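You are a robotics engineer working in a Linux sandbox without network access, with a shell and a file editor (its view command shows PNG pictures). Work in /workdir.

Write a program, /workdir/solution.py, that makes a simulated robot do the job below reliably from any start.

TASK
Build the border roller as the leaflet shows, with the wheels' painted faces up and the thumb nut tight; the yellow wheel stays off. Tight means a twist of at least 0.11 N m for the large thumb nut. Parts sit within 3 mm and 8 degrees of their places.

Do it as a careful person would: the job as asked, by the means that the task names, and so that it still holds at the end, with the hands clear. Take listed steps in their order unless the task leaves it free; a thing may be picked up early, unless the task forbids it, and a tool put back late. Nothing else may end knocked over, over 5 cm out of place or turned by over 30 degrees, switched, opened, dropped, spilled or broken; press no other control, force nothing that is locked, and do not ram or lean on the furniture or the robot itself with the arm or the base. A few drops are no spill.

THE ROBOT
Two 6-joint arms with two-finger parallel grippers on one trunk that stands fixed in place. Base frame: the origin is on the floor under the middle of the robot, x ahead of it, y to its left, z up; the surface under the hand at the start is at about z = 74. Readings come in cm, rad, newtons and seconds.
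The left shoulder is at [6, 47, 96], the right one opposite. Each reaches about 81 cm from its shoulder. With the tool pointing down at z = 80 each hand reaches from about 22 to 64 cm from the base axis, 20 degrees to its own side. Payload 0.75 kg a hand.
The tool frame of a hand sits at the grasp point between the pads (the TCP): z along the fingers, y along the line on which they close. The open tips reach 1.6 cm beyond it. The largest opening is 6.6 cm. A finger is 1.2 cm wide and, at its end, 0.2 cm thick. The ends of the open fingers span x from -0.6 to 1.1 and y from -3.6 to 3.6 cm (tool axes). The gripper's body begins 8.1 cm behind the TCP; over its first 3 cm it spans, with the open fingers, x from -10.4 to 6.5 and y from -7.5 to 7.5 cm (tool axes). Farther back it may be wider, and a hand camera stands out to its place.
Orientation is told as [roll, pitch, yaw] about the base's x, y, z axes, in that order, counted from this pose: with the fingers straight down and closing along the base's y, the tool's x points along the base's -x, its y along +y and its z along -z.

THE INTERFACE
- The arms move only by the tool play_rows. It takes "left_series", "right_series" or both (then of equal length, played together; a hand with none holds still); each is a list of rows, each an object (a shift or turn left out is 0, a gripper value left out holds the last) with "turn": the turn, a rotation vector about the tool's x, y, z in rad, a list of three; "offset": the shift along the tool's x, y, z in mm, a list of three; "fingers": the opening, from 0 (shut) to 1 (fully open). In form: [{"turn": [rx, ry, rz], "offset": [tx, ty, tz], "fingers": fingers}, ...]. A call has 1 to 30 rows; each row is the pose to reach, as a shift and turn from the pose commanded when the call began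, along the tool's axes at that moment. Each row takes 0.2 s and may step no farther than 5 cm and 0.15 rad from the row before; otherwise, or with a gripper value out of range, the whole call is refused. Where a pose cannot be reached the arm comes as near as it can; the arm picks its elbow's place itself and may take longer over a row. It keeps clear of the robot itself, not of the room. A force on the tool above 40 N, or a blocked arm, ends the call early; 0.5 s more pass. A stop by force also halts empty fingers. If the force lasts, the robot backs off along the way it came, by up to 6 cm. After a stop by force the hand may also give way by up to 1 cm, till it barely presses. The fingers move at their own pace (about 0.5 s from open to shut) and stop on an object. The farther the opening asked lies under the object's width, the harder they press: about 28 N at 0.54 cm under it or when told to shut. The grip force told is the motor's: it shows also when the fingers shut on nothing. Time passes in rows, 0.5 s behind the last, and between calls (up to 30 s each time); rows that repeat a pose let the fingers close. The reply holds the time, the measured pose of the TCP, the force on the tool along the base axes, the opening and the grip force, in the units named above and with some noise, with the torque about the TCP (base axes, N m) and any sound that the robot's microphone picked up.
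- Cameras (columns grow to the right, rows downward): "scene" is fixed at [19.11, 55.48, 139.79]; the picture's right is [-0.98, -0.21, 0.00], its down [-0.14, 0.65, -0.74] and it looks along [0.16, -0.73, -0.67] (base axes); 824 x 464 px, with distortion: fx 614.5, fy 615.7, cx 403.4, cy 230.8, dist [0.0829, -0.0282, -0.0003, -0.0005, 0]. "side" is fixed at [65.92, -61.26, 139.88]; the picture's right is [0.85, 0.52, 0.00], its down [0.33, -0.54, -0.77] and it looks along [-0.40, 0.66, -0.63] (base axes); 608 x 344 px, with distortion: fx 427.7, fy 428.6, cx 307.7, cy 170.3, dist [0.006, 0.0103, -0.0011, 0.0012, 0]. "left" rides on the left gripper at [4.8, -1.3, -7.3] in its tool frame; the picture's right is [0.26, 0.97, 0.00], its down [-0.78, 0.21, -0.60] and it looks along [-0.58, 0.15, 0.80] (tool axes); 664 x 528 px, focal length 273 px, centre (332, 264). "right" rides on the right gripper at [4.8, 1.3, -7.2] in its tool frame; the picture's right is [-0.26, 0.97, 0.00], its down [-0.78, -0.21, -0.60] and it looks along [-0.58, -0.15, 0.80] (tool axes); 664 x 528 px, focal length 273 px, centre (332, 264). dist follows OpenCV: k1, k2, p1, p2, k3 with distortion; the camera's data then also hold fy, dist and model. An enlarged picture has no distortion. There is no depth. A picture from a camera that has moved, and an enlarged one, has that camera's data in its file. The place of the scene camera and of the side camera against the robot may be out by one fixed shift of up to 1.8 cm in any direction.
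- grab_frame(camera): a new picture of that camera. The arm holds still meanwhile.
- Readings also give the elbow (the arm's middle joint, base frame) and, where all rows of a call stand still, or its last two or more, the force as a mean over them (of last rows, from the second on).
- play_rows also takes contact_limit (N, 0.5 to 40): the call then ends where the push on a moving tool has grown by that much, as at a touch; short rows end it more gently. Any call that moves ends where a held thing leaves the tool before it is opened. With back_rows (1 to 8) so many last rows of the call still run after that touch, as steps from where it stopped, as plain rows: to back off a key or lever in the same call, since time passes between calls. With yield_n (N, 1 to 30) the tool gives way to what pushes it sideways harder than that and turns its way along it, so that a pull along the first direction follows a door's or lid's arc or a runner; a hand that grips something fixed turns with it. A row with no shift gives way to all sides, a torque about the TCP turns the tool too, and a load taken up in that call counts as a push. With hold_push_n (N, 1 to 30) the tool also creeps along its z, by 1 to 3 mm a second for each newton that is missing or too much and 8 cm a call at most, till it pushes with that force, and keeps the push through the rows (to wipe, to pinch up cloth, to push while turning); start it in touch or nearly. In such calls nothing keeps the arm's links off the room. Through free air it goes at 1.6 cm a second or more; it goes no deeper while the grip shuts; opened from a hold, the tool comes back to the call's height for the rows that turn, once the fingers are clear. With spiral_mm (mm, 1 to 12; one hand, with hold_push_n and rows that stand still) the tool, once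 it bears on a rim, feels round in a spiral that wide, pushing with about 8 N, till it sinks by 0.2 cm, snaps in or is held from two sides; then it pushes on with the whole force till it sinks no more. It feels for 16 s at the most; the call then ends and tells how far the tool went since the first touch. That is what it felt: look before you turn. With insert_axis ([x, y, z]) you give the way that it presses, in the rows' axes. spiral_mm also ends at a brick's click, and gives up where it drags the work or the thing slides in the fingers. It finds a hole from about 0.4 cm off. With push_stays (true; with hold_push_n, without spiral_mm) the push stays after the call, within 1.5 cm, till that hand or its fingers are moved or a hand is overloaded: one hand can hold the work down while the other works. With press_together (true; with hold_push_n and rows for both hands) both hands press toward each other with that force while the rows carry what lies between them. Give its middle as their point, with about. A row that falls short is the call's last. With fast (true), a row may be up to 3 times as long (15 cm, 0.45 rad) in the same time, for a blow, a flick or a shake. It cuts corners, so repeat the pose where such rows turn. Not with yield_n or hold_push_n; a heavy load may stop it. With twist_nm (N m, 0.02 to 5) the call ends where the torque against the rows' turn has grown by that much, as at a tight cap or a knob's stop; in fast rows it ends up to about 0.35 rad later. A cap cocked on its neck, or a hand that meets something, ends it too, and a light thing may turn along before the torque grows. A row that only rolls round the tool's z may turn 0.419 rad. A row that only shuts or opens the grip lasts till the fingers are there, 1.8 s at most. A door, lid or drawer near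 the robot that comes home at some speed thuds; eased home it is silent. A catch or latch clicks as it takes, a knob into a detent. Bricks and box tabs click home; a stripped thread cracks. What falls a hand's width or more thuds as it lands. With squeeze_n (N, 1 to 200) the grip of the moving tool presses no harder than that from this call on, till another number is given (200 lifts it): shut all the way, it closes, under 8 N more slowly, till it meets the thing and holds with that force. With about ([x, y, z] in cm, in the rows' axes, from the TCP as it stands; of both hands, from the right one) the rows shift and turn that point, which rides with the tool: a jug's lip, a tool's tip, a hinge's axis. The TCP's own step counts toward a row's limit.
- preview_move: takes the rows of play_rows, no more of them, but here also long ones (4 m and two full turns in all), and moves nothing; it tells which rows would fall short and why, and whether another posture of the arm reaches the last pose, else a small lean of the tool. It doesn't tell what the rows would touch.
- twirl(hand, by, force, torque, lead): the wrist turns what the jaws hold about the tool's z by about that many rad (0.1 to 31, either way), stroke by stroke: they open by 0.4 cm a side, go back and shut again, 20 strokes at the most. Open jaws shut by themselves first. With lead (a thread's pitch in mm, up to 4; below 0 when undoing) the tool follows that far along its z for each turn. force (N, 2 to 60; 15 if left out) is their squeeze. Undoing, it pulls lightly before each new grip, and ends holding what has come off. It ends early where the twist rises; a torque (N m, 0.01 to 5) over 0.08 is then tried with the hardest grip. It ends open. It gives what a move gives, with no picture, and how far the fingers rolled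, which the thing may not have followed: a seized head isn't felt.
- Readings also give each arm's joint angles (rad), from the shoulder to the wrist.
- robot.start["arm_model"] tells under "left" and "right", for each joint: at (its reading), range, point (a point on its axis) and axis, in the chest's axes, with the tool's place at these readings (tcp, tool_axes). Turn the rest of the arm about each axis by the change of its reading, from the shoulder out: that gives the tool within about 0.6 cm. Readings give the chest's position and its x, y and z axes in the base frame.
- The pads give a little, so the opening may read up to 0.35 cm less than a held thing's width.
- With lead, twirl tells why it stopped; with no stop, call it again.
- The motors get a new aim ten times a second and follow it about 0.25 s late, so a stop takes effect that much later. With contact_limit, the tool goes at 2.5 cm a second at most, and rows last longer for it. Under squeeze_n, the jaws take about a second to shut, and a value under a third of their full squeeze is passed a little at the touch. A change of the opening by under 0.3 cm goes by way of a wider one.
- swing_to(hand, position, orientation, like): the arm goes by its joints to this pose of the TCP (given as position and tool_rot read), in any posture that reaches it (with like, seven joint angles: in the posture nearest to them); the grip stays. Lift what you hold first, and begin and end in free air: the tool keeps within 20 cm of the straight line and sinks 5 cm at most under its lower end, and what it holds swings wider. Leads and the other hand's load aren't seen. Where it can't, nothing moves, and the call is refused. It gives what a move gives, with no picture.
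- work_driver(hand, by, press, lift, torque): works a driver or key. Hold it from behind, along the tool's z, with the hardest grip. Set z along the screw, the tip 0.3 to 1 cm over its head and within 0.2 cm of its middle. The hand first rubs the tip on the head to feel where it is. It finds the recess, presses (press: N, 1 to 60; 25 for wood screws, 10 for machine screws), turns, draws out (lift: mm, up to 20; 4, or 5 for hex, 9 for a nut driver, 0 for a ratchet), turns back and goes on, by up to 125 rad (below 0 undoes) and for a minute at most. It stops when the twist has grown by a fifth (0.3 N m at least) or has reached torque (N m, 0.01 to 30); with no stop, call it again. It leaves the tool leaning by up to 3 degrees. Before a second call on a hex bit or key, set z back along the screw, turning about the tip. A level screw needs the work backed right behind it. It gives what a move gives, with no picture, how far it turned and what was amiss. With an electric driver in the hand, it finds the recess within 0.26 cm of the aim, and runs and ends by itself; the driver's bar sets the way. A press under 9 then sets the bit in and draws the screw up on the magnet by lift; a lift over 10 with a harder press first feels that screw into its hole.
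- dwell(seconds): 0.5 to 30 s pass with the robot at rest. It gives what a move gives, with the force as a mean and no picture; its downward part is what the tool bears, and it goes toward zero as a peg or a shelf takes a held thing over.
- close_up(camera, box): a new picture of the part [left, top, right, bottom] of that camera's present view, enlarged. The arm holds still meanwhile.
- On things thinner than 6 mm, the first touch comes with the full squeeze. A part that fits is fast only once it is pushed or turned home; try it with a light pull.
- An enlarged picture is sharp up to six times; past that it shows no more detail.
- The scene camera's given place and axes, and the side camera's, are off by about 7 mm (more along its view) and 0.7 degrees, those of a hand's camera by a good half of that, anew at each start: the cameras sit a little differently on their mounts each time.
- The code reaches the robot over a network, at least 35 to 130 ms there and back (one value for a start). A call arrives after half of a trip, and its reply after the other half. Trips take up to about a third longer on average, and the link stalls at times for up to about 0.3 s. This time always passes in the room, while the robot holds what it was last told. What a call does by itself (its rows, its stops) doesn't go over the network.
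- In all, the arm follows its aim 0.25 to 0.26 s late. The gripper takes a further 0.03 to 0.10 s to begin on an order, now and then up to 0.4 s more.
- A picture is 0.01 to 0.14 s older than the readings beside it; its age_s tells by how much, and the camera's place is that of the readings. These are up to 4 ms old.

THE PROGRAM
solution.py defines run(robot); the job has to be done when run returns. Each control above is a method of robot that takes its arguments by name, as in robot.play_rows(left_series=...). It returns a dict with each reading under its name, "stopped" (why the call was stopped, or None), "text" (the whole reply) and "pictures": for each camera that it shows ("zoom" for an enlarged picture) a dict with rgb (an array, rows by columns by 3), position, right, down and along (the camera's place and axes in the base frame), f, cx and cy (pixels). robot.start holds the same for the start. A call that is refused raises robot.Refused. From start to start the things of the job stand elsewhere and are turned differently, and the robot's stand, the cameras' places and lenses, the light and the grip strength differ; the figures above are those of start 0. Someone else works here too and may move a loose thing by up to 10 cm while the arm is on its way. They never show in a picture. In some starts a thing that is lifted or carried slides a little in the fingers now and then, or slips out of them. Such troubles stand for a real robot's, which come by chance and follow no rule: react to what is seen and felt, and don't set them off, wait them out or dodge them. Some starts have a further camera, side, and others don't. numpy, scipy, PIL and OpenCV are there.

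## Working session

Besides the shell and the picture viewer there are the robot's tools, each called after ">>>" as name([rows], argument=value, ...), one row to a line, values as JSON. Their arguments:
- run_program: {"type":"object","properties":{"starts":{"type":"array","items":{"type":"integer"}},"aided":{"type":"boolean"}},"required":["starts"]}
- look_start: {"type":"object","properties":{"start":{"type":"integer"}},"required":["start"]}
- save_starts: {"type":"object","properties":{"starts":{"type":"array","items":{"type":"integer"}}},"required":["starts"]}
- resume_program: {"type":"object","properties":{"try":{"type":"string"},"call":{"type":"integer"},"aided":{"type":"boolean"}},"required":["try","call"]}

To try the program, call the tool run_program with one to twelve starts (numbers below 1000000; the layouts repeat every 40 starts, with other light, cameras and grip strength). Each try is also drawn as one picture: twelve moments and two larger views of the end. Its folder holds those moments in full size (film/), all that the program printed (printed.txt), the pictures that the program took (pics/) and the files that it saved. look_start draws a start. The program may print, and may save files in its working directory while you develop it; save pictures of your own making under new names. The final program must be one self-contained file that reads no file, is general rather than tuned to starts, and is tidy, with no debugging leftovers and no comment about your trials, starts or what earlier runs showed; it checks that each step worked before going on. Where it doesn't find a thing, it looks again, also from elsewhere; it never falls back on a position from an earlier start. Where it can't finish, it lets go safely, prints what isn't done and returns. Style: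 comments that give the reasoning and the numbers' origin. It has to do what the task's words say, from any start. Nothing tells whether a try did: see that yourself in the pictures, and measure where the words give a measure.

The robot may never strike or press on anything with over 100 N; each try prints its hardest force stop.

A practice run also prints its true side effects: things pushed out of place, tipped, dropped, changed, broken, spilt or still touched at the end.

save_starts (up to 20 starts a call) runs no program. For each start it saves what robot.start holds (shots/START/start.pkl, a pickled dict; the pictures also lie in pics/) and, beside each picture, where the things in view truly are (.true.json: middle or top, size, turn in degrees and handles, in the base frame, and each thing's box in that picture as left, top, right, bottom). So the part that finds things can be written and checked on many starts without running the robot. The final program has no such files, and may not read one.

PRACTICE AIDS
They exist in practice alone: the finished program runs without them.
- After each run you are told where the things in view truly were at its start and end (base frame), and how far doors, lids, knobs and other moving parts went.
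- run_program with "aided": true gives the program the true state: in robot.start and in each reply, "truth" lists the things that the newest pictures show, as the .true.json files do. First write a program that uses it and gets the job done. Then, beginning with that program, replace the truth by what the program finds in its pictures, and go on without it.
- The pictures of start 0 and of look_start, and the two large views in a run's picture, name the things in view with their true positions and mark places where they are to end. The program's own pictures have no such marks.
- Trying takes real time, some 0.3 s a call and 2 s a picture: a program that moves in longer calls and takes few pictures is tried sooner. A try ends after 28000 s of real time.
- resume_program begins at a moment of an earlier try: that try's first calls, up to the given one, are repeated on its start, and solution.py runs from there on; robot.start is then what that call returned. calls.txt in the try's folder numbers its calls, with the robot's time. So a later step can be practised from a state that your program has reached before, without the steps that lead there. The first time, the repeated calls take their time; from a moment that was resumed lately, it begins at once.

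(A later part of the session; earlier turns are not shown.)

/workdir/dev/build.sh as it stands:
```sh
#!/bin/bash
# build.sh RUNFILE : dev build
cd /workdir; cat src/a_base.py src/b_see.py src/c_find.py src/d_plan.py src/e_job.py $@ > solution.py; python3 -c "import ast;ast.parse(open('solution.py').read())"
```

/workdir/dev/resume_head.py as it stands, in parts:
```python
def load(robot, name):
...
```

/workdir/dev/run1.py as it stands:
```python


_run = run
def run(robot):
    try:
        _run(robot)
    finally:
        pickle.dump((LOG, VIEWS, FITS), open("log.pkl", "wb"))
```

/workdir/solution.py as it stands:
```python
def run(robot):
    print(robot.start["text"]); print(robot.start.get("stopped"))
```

```bash
cd /workdir; cat > dev/t21.py <<'E'
import json,cv2,numpy as np,glob
tiles=[]
for n in range(40):
    best=None
    for cam in ('scene','side','left','right'):
        try:
            T=json.load(open(f'shots/{n}/pics/000_{cam}.true.json'))
        except FileNotFoundError: continue
        J=json.load(open(f'shots/{n}/pics/000_{cam}.json'))
        if n==0: print(cam,J)
        L=[t for t in T['things'] if t['name']=='leaflet']
        if L and cam=='scene': print(n,L[0],[t['name'] for t in T['things'] if 'wheel' in t['name'] or 'nut' in t['name']])
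E
python3 dev/t21.py | cut -c1-330
```

```text
scene {'position': [19.11, 55.48, 139.79], 'right': [-0.9773, -0.212, 0.0], 'down': [-0.1416, 0.6529, -0.7441], 'along': [0.1577, -0.7272, -0.6681], 'f': 614.5, 'cx': 403.4, 'cy': 230.8, 'fy': 615.7, 'dist': [0.0829, -0.0282, -0.0003, -0.0005, 0], 'model': 'radial', 'age_s': 0.05}
0 {'name': 'leaflet', 'centre': [66.4, -2.6, 87.3], 'size': [42.0, 19.3, 26.5], 'yaw': -91.0, 'tilt': 0, 'foot_top_z': [74.0, 100.5], 'box': [-30, 7, 280, 382]} ['blue wave wheel', 'green tree wheel', 'red hill wheel', 'large thumb nut', 'yellow road wheel']
side {'position': [65.92, -61.26, 139.88], 'right': [0.853, 0.5219, 0.0], 'down': [0.3306, -0.5403, -0.7738], 'along': [-0.4039, 0.66, -0.6335], 'f': 427.7, 'cx': 307.7, 'cy': 170.3, 'fy': 428.6, 'dist': [0.006, 0.0103, -0.0011, 0.0012, 0], 'model': 'radial', 'age_s': 0.024}
left {'position': [23.28, 5.98, 111.96], 'right': [-0.2555, 0.9667, 0.0144], 'down': [0.7793, 0.1972, 0.5948], 'along': [0.5722, 0.1632, -0.8038], 'f': 272.7, 'cx': 332.0, 'cy': 264.0, 'age_s': 0.019}
right {'position': [21.64, -10.82, 114.45], 'right': [0.2528, 0.9674, -0.0091], 'down': [0.7791, -0.1979, 0.5948], 'along': [0.5737, -0.1576, -0.8038], 'f': 272.7, 'cx': 332.0, 'cy': 264.0, 'age_s': 0.03}
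2 {'name': 'leaflet', 'centre': [63.5, 2.7, 87.3], 'size': [42.0, 19.3, 26.5], 'yaw': -90.0, 'tilt': 0, 'foot_top_z': [74.0, 100.5], 'box': [77, 139, 324, 469]} ['blue wave wheel', 'green tree wheel', 'red hill wheel', 'large thumb nut', 'yellow road wheel']
3 {'name': 'leaflet', 'centre': [68.7, 5.7, 87.3], 'size': [42.0, 19.3, 26.5], 'yaw': -85.0, 'tilt': 0, 'foot_top_z': [74.0, 100.5], 'box': [494, 100, 770, 371]} ['blue wave wheel', 'green tree wheel', 'red hill wheel', 'large thumb nut', 'yellow road wheel']
4 {'name': 'leaflet', 'centre': [72.1, -7.0, 87.3], 'size': [42.0, 19.3, 26.5], 'yaw': -94.0, 'tilt': 0, 'foot_top_z': [74.0, 100.5], 'box': [378, 310, 793, 471]} ['blue wave wheel', 'green tree wheel', 'red hill wheel', 'large thumb nut', 'yellow road wheel']
5 {'name': 'leaflet', 'centre': [65.1, 4.5, 87.3], 'size': [42.0, 19.3, 26.5], 'yaw': -91.0, 'tilt': 0, 'foot_top_z': [74.0, 100.5], 'box': [515, 119, 766, 471]} ['blue wave wheel', 'green tree wheel', 'red hill wheel', 'large thumb nut', 'yellow road wheel']
10 {'name': 'leaflet', 'centre': [72.1, -7.3, 87.3], 'size': [42.0, 19.3, 26.5], 'yaw': -86.0, 'tilt': 0, 'foot_top_z': [74.0, 100.5], 'box': [466, -11, 815, 338]} ['blue wave wheel', 'green tree wheel', 'red hill wheel', 'large thumb nut', 'yellow road wheel']
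17 {'name': 'leaflet', 'centre': [66.6, 4.5, 87.3], 'size': [42.0, 19.3, 26.5], 'yaw': -94.0, 'tilt': 0, 'foot_top_z': [74.0, 100.5], 'box': [53, 20, 336, 334]} ['blue wave wheel', 'green tree wheel', 'red hill wheel', 'large thumb nut', 'yellow road wheel']
18 {'name': 'leaflet', 'centre': [66.6, -6.6, 87.3], 'size': [42.0, 19.3, 26.5], 'yaw': -100.0, 'tilt': 0, 'foot_top_z': [74.0, 100.5], 'box': [105, 246, 392, 471]} ['blue wave wheel', 'green tree wheel', 'red hill wheel', 'large thumb nut', 'yellow road wheel']
22 {'name': 'leaflet', 'centre': [64.8, -5.7, 87.3], 'size': [42.0, 19.3, 26.5], 'yaw': -93.0, 'tilt': 0, 'foot_top_z': [74.0, 100.5], 'box': [445, -11, 794, 287]} ['blue wave wheel', 'green tree wheel', 'red hill wheel', 'large thumb nut', 'yellow road wheel']
23 {'name': 'leaflet', 'centre': [65.0, 1.5, 87.3], 'size': [42.0, 19.3, 26.5], 'yaw': -95.0, 'tilt': 0, 'foot_top_z': [74.0, 100.5], 'box': [18, -3, 331, 351]} ['blue wave wheel', 'green tree wheel', 'red hill wheel', 'large thumb nut', 'yellow road wheel']
24 {'name': 'leaflet', 'centre': [66.9, 1.5, 87.3], 'size': [42.0, 19.3, 26.5], 'yaw': -87.0, 'tilt': 0, 'foot_top_z': [74.0, 100.5], 'box': [58, 151, 321, 471]} ['blue wave wheel', 'green tree wheel', 'red hill wheel', 'large thumb nut', 'yellow road wheel']
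27 {'name': 'leaflet', 'centre': [64.2, -4.6, 87.3], 'size': [42.0, 19.3, 26.5], 'yaw': -86.0, 'tilt': 0, 'foot_top_z': [74.0, 100.5], 'box': [6, 143, 258, 472]} ['blue wave wheel', 'green tree wheel', 'red hill wheel', 'large thumb nut', 'yellow road wheel']
28 {'name': 'leaflet', 'centre': [64.1, 9.7, 87.3], 'size': [42.0, 19.3, 26.5], 'yaw': -89.0, 'tilt': 0, 'foot_top_z': [74.0, 100.5], 'box': [484, 177, 834, 472]} ['blue wave wheel', 'green tree wheel', 'red hill wheel', 'large thumb nut', 'yellow road wheel']
36 {'name': 'leaflet', 'centre': [68.6, -4.3, 87.3], 'size': [42.0, 19.3, 26.5], 'yaw': -96.0, 'tilt': 0, 'foot_top_z': [74.0, 100.5], 'box': [85, 260, 401, 471]} ['blue wave wheel', 'green tree wheel', 'red hill wheel', 'large thumb nut', 'yellow road wheel']
```

```bash
cd /workdir; cat > dev/t21.py <<'E'
import json,cv2,numpy as np,glob
tiles=[]
for n in range(40):
    L=None
    for cam in ('scene','side','left','right'):
        try: T=json.load(open(f'shots/{n}/pics/000_{cam}.true.json'))
        except FileNotFoundError: continue
        for t in T['things']:
            if t['name']=='leaflet': L=t
    if L is None: print(n,'none'); tiles.append(np.zeros((290,380,3),np.uint8)); continue
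    c=np.array(L['centre']); a=np.radians(L['yaw']); u=np.array([np.cos(a),np.sin(a),0]); w=np.array([-np.sin(a),np.cos(a),0])
    v=-(w*19.3+np.array([0,0,26.5])); H=np.linalg.norm(v); v/=H
    s,t=np.meshgrid(np.linspace(-22,22,380),np.linspace(-H/2-.5,H/2+.5,290))
    P=c+s[...,None]*u+t[...,None]*v
    best=None
    for cam in ('scene','left','right'):
        J=json.load(open(f'shots/{n}/pics/000_{cam}.json')); im=cv2.imread(f'shots/{n}/pics/000_{cam}.png')
        R=np.array([J['right'],J['down'],J['along']]); l=(P-J['position'])@R.T
        px=(np.array([J['cx'],J['cy']])+J['f']*l[...,:2]/np.maximum(l[...,2:],1e-3)).astype(np.float32)
        ok=((px>0)&(px<im.shape[1::-1])).all(-1)
        area=cv2.contourArea(px[[0,0,-1,-1],[0,-1,-1,0]])
        sc=ok.mean()**3*area
        if best is None or sc>best[0]: best=(sc,cv2.remap(im,px,None,cv2.INTER_CUBIC),cam,ok.mean())
    im=best[1]; cv2.putText(im,f'{n} {best[2]}',(4,16),0,.55,(0,0,255),2); tiles.append(im)
for k in range(2):
    T=tiles[20*k:20*k+20]
    cv2.imwrite(f'dev/leaf{k}.png',np.vstack([np.hstack(T[i:i+5]) for i in range(0,20,5)]))
E
python3 dev/t21.py
```

```text
1 none
6 none
7 none
8 none
9 none
11 none
12 none
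13 none
14 none
15 none
16 none
19 none
20 none
21 none
25 none
26 none
29 none
30 none
31 none
32 none
33 none
34 none
35 none
37 none
38 none
39 none
```

View /workdir/dev/leaf0.png

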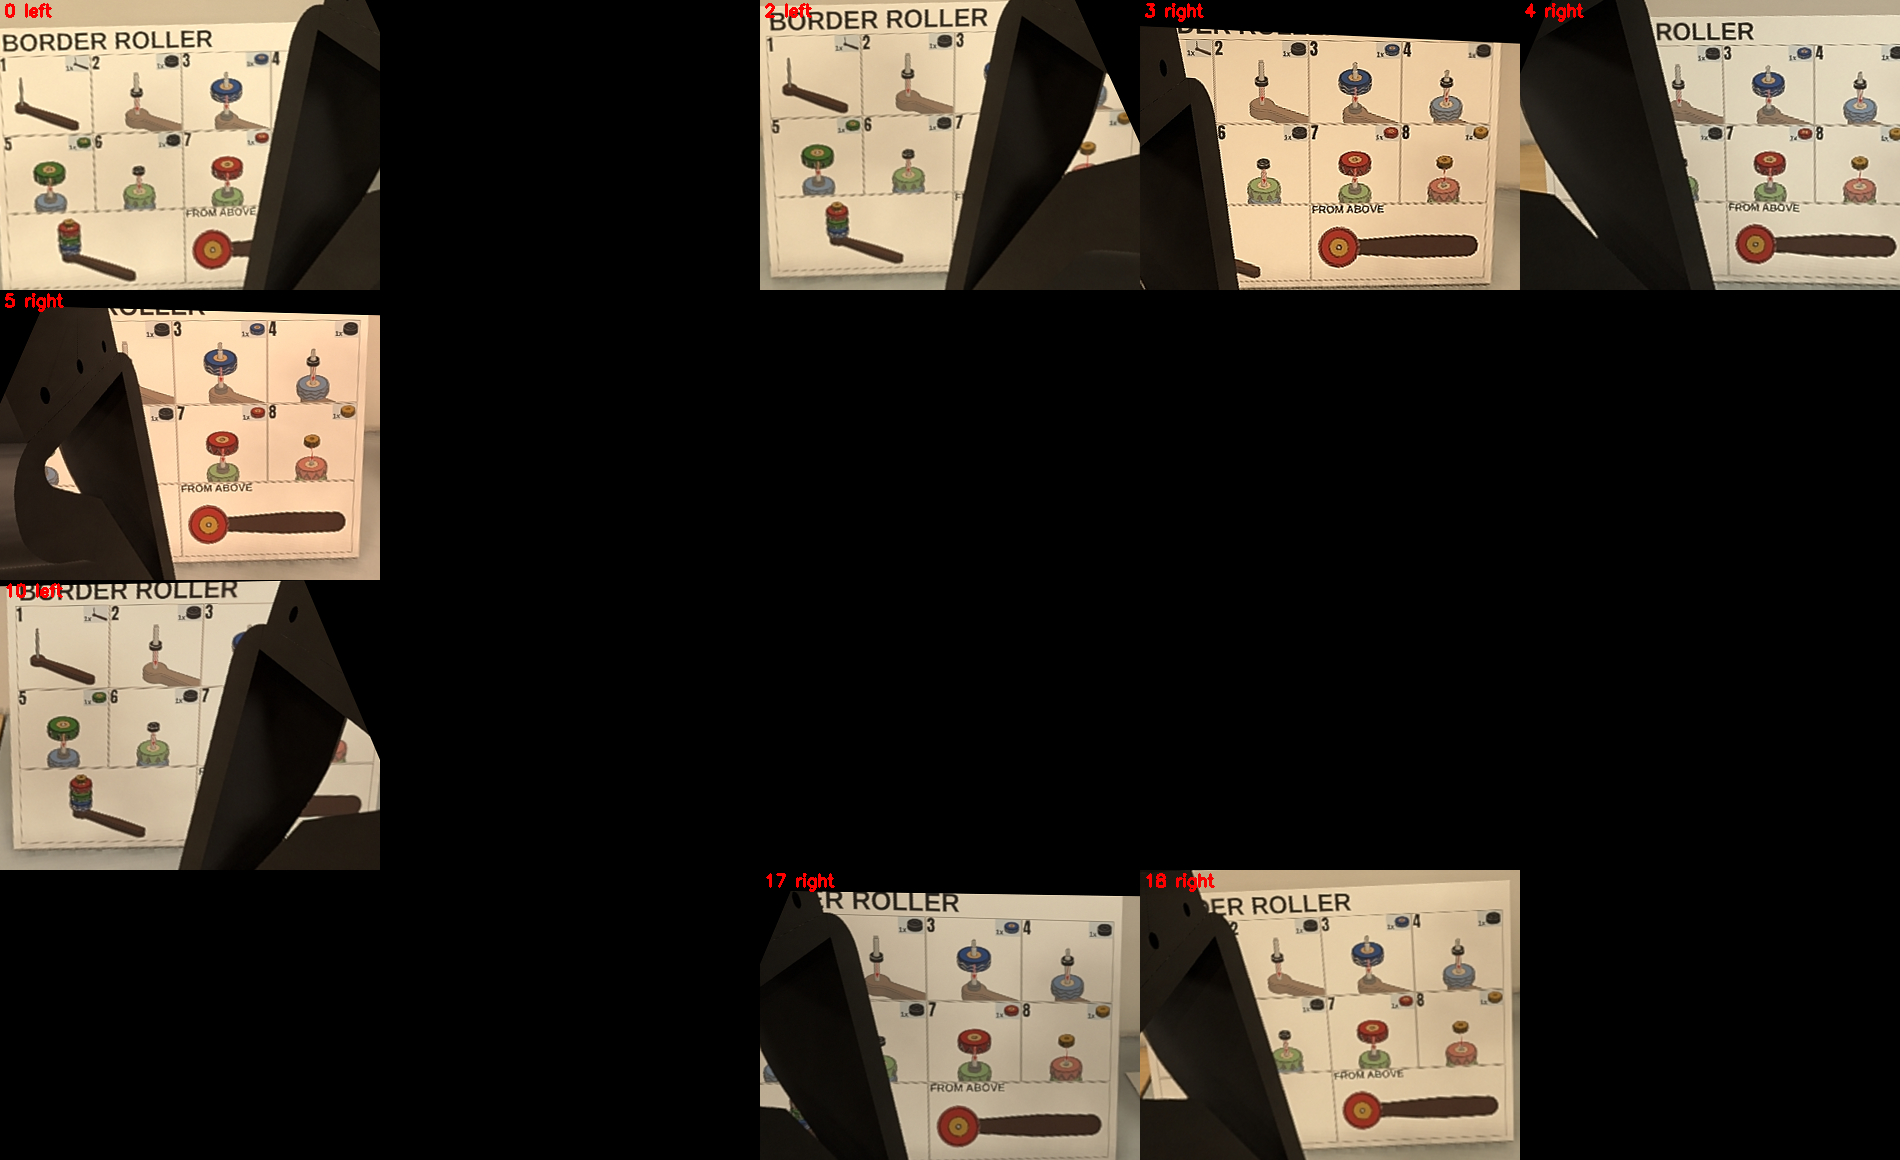

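```bash
cd /workdir; cat > dev/t21.py <<'E'
import json,cv2,numpy as np,glob
tiles=[]
for n in range(40):
    c=np.array([67,0,87.3]); u=np.array([0,-1,0.]); w=np.array([1,0,0.])
    v=-(w*19.3+np.array([0,0,26.5])); H=np.linalg.norm(v); v/=H
    s,t=np.meshgrid(np.linspace(-28,28,240),np.linspace(-H/2-3,H/2,160))
    P=c+s[...,None]*u+t[...,None]*v
    o=[]
    for cam in ('left','right'):
        J=json.load(open(f'shots/{n}/pics/000_{cam}.json')); im=cv2.imread(f'shots/{n}/pics/000_{cam}.png')
        R=np.array([J['right'],J['down'],J['along']]); l=(P-J['position'])@R.T
        px=(np.array([J['cx'],J['cy']])+J['f']*l[...,:2]/np.maximum(l[...,2:],1e-3)).astype(np.float32)
        o.append(cv2.remap(im,px,None,cv2.INTER_LINEAR))
    im=np.hstack(o); cv2.putText(im,f'{n}',(4,16),0,.55,(0,0,255),2); tiles.append(im)
cv2.imwrite(f'dev/leaf0.png',np.vstack([np.hstack(tiles[i:i+4]) for i in range(0,40,4)]))
E
python3 dev/t21.py
```

```text
(no output)
```

View /workdir/dev/leaf0.png

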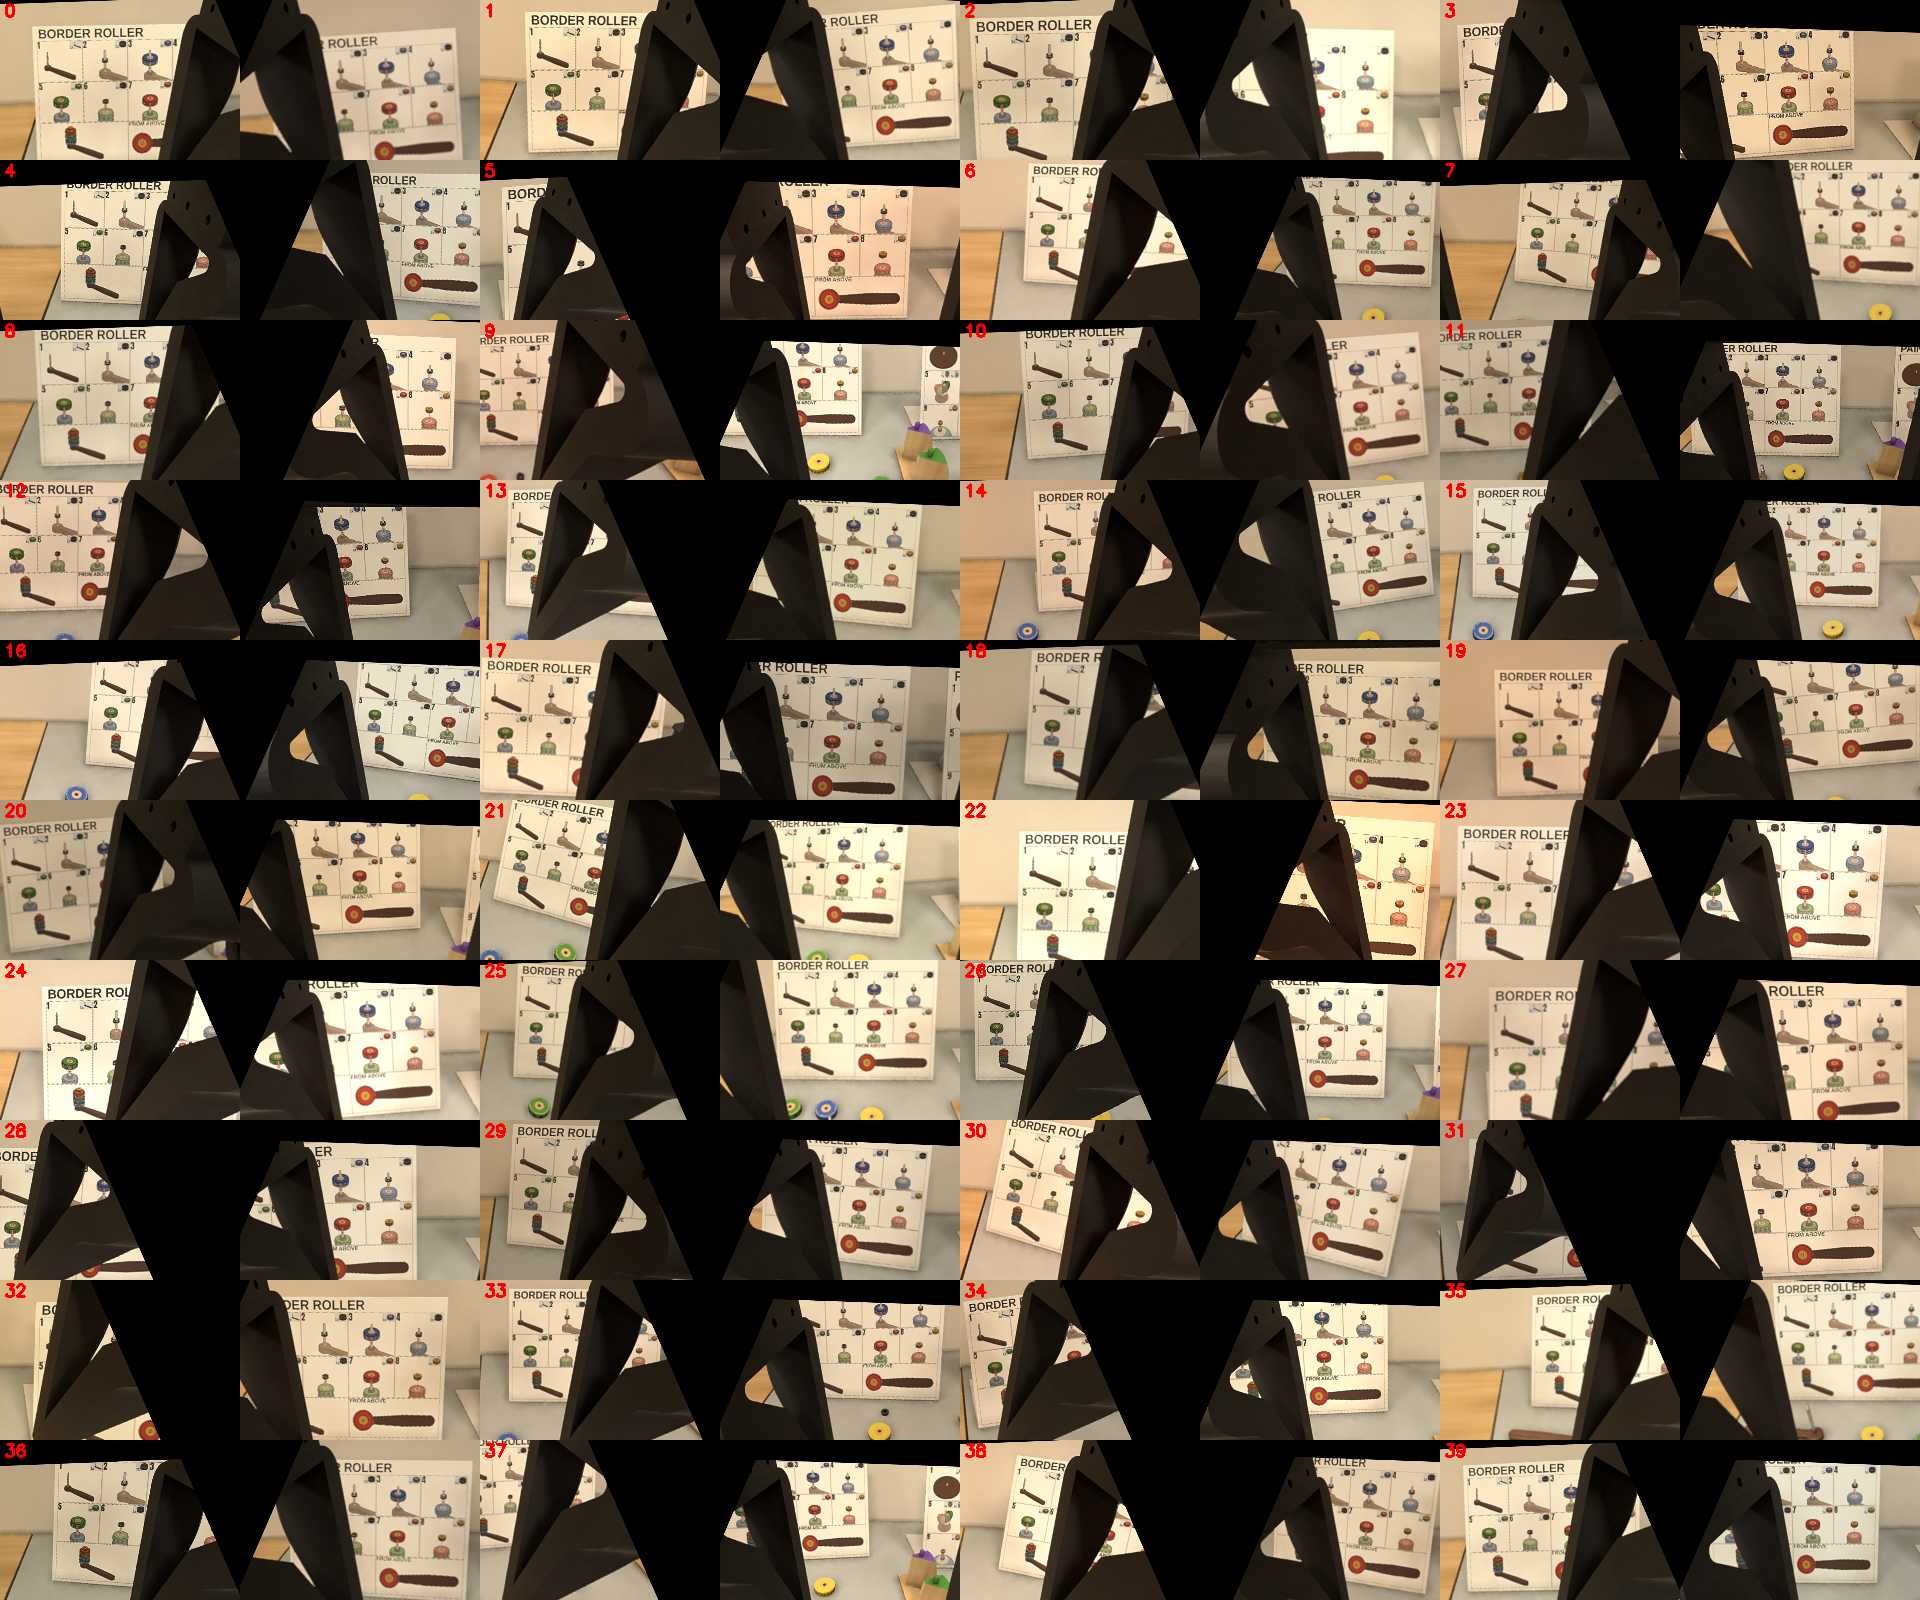

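```bash
cd /workdir; dev/build.sh dev/run1.py; cp solution.py dev/sol_027.py
```

```text
(no output)
```

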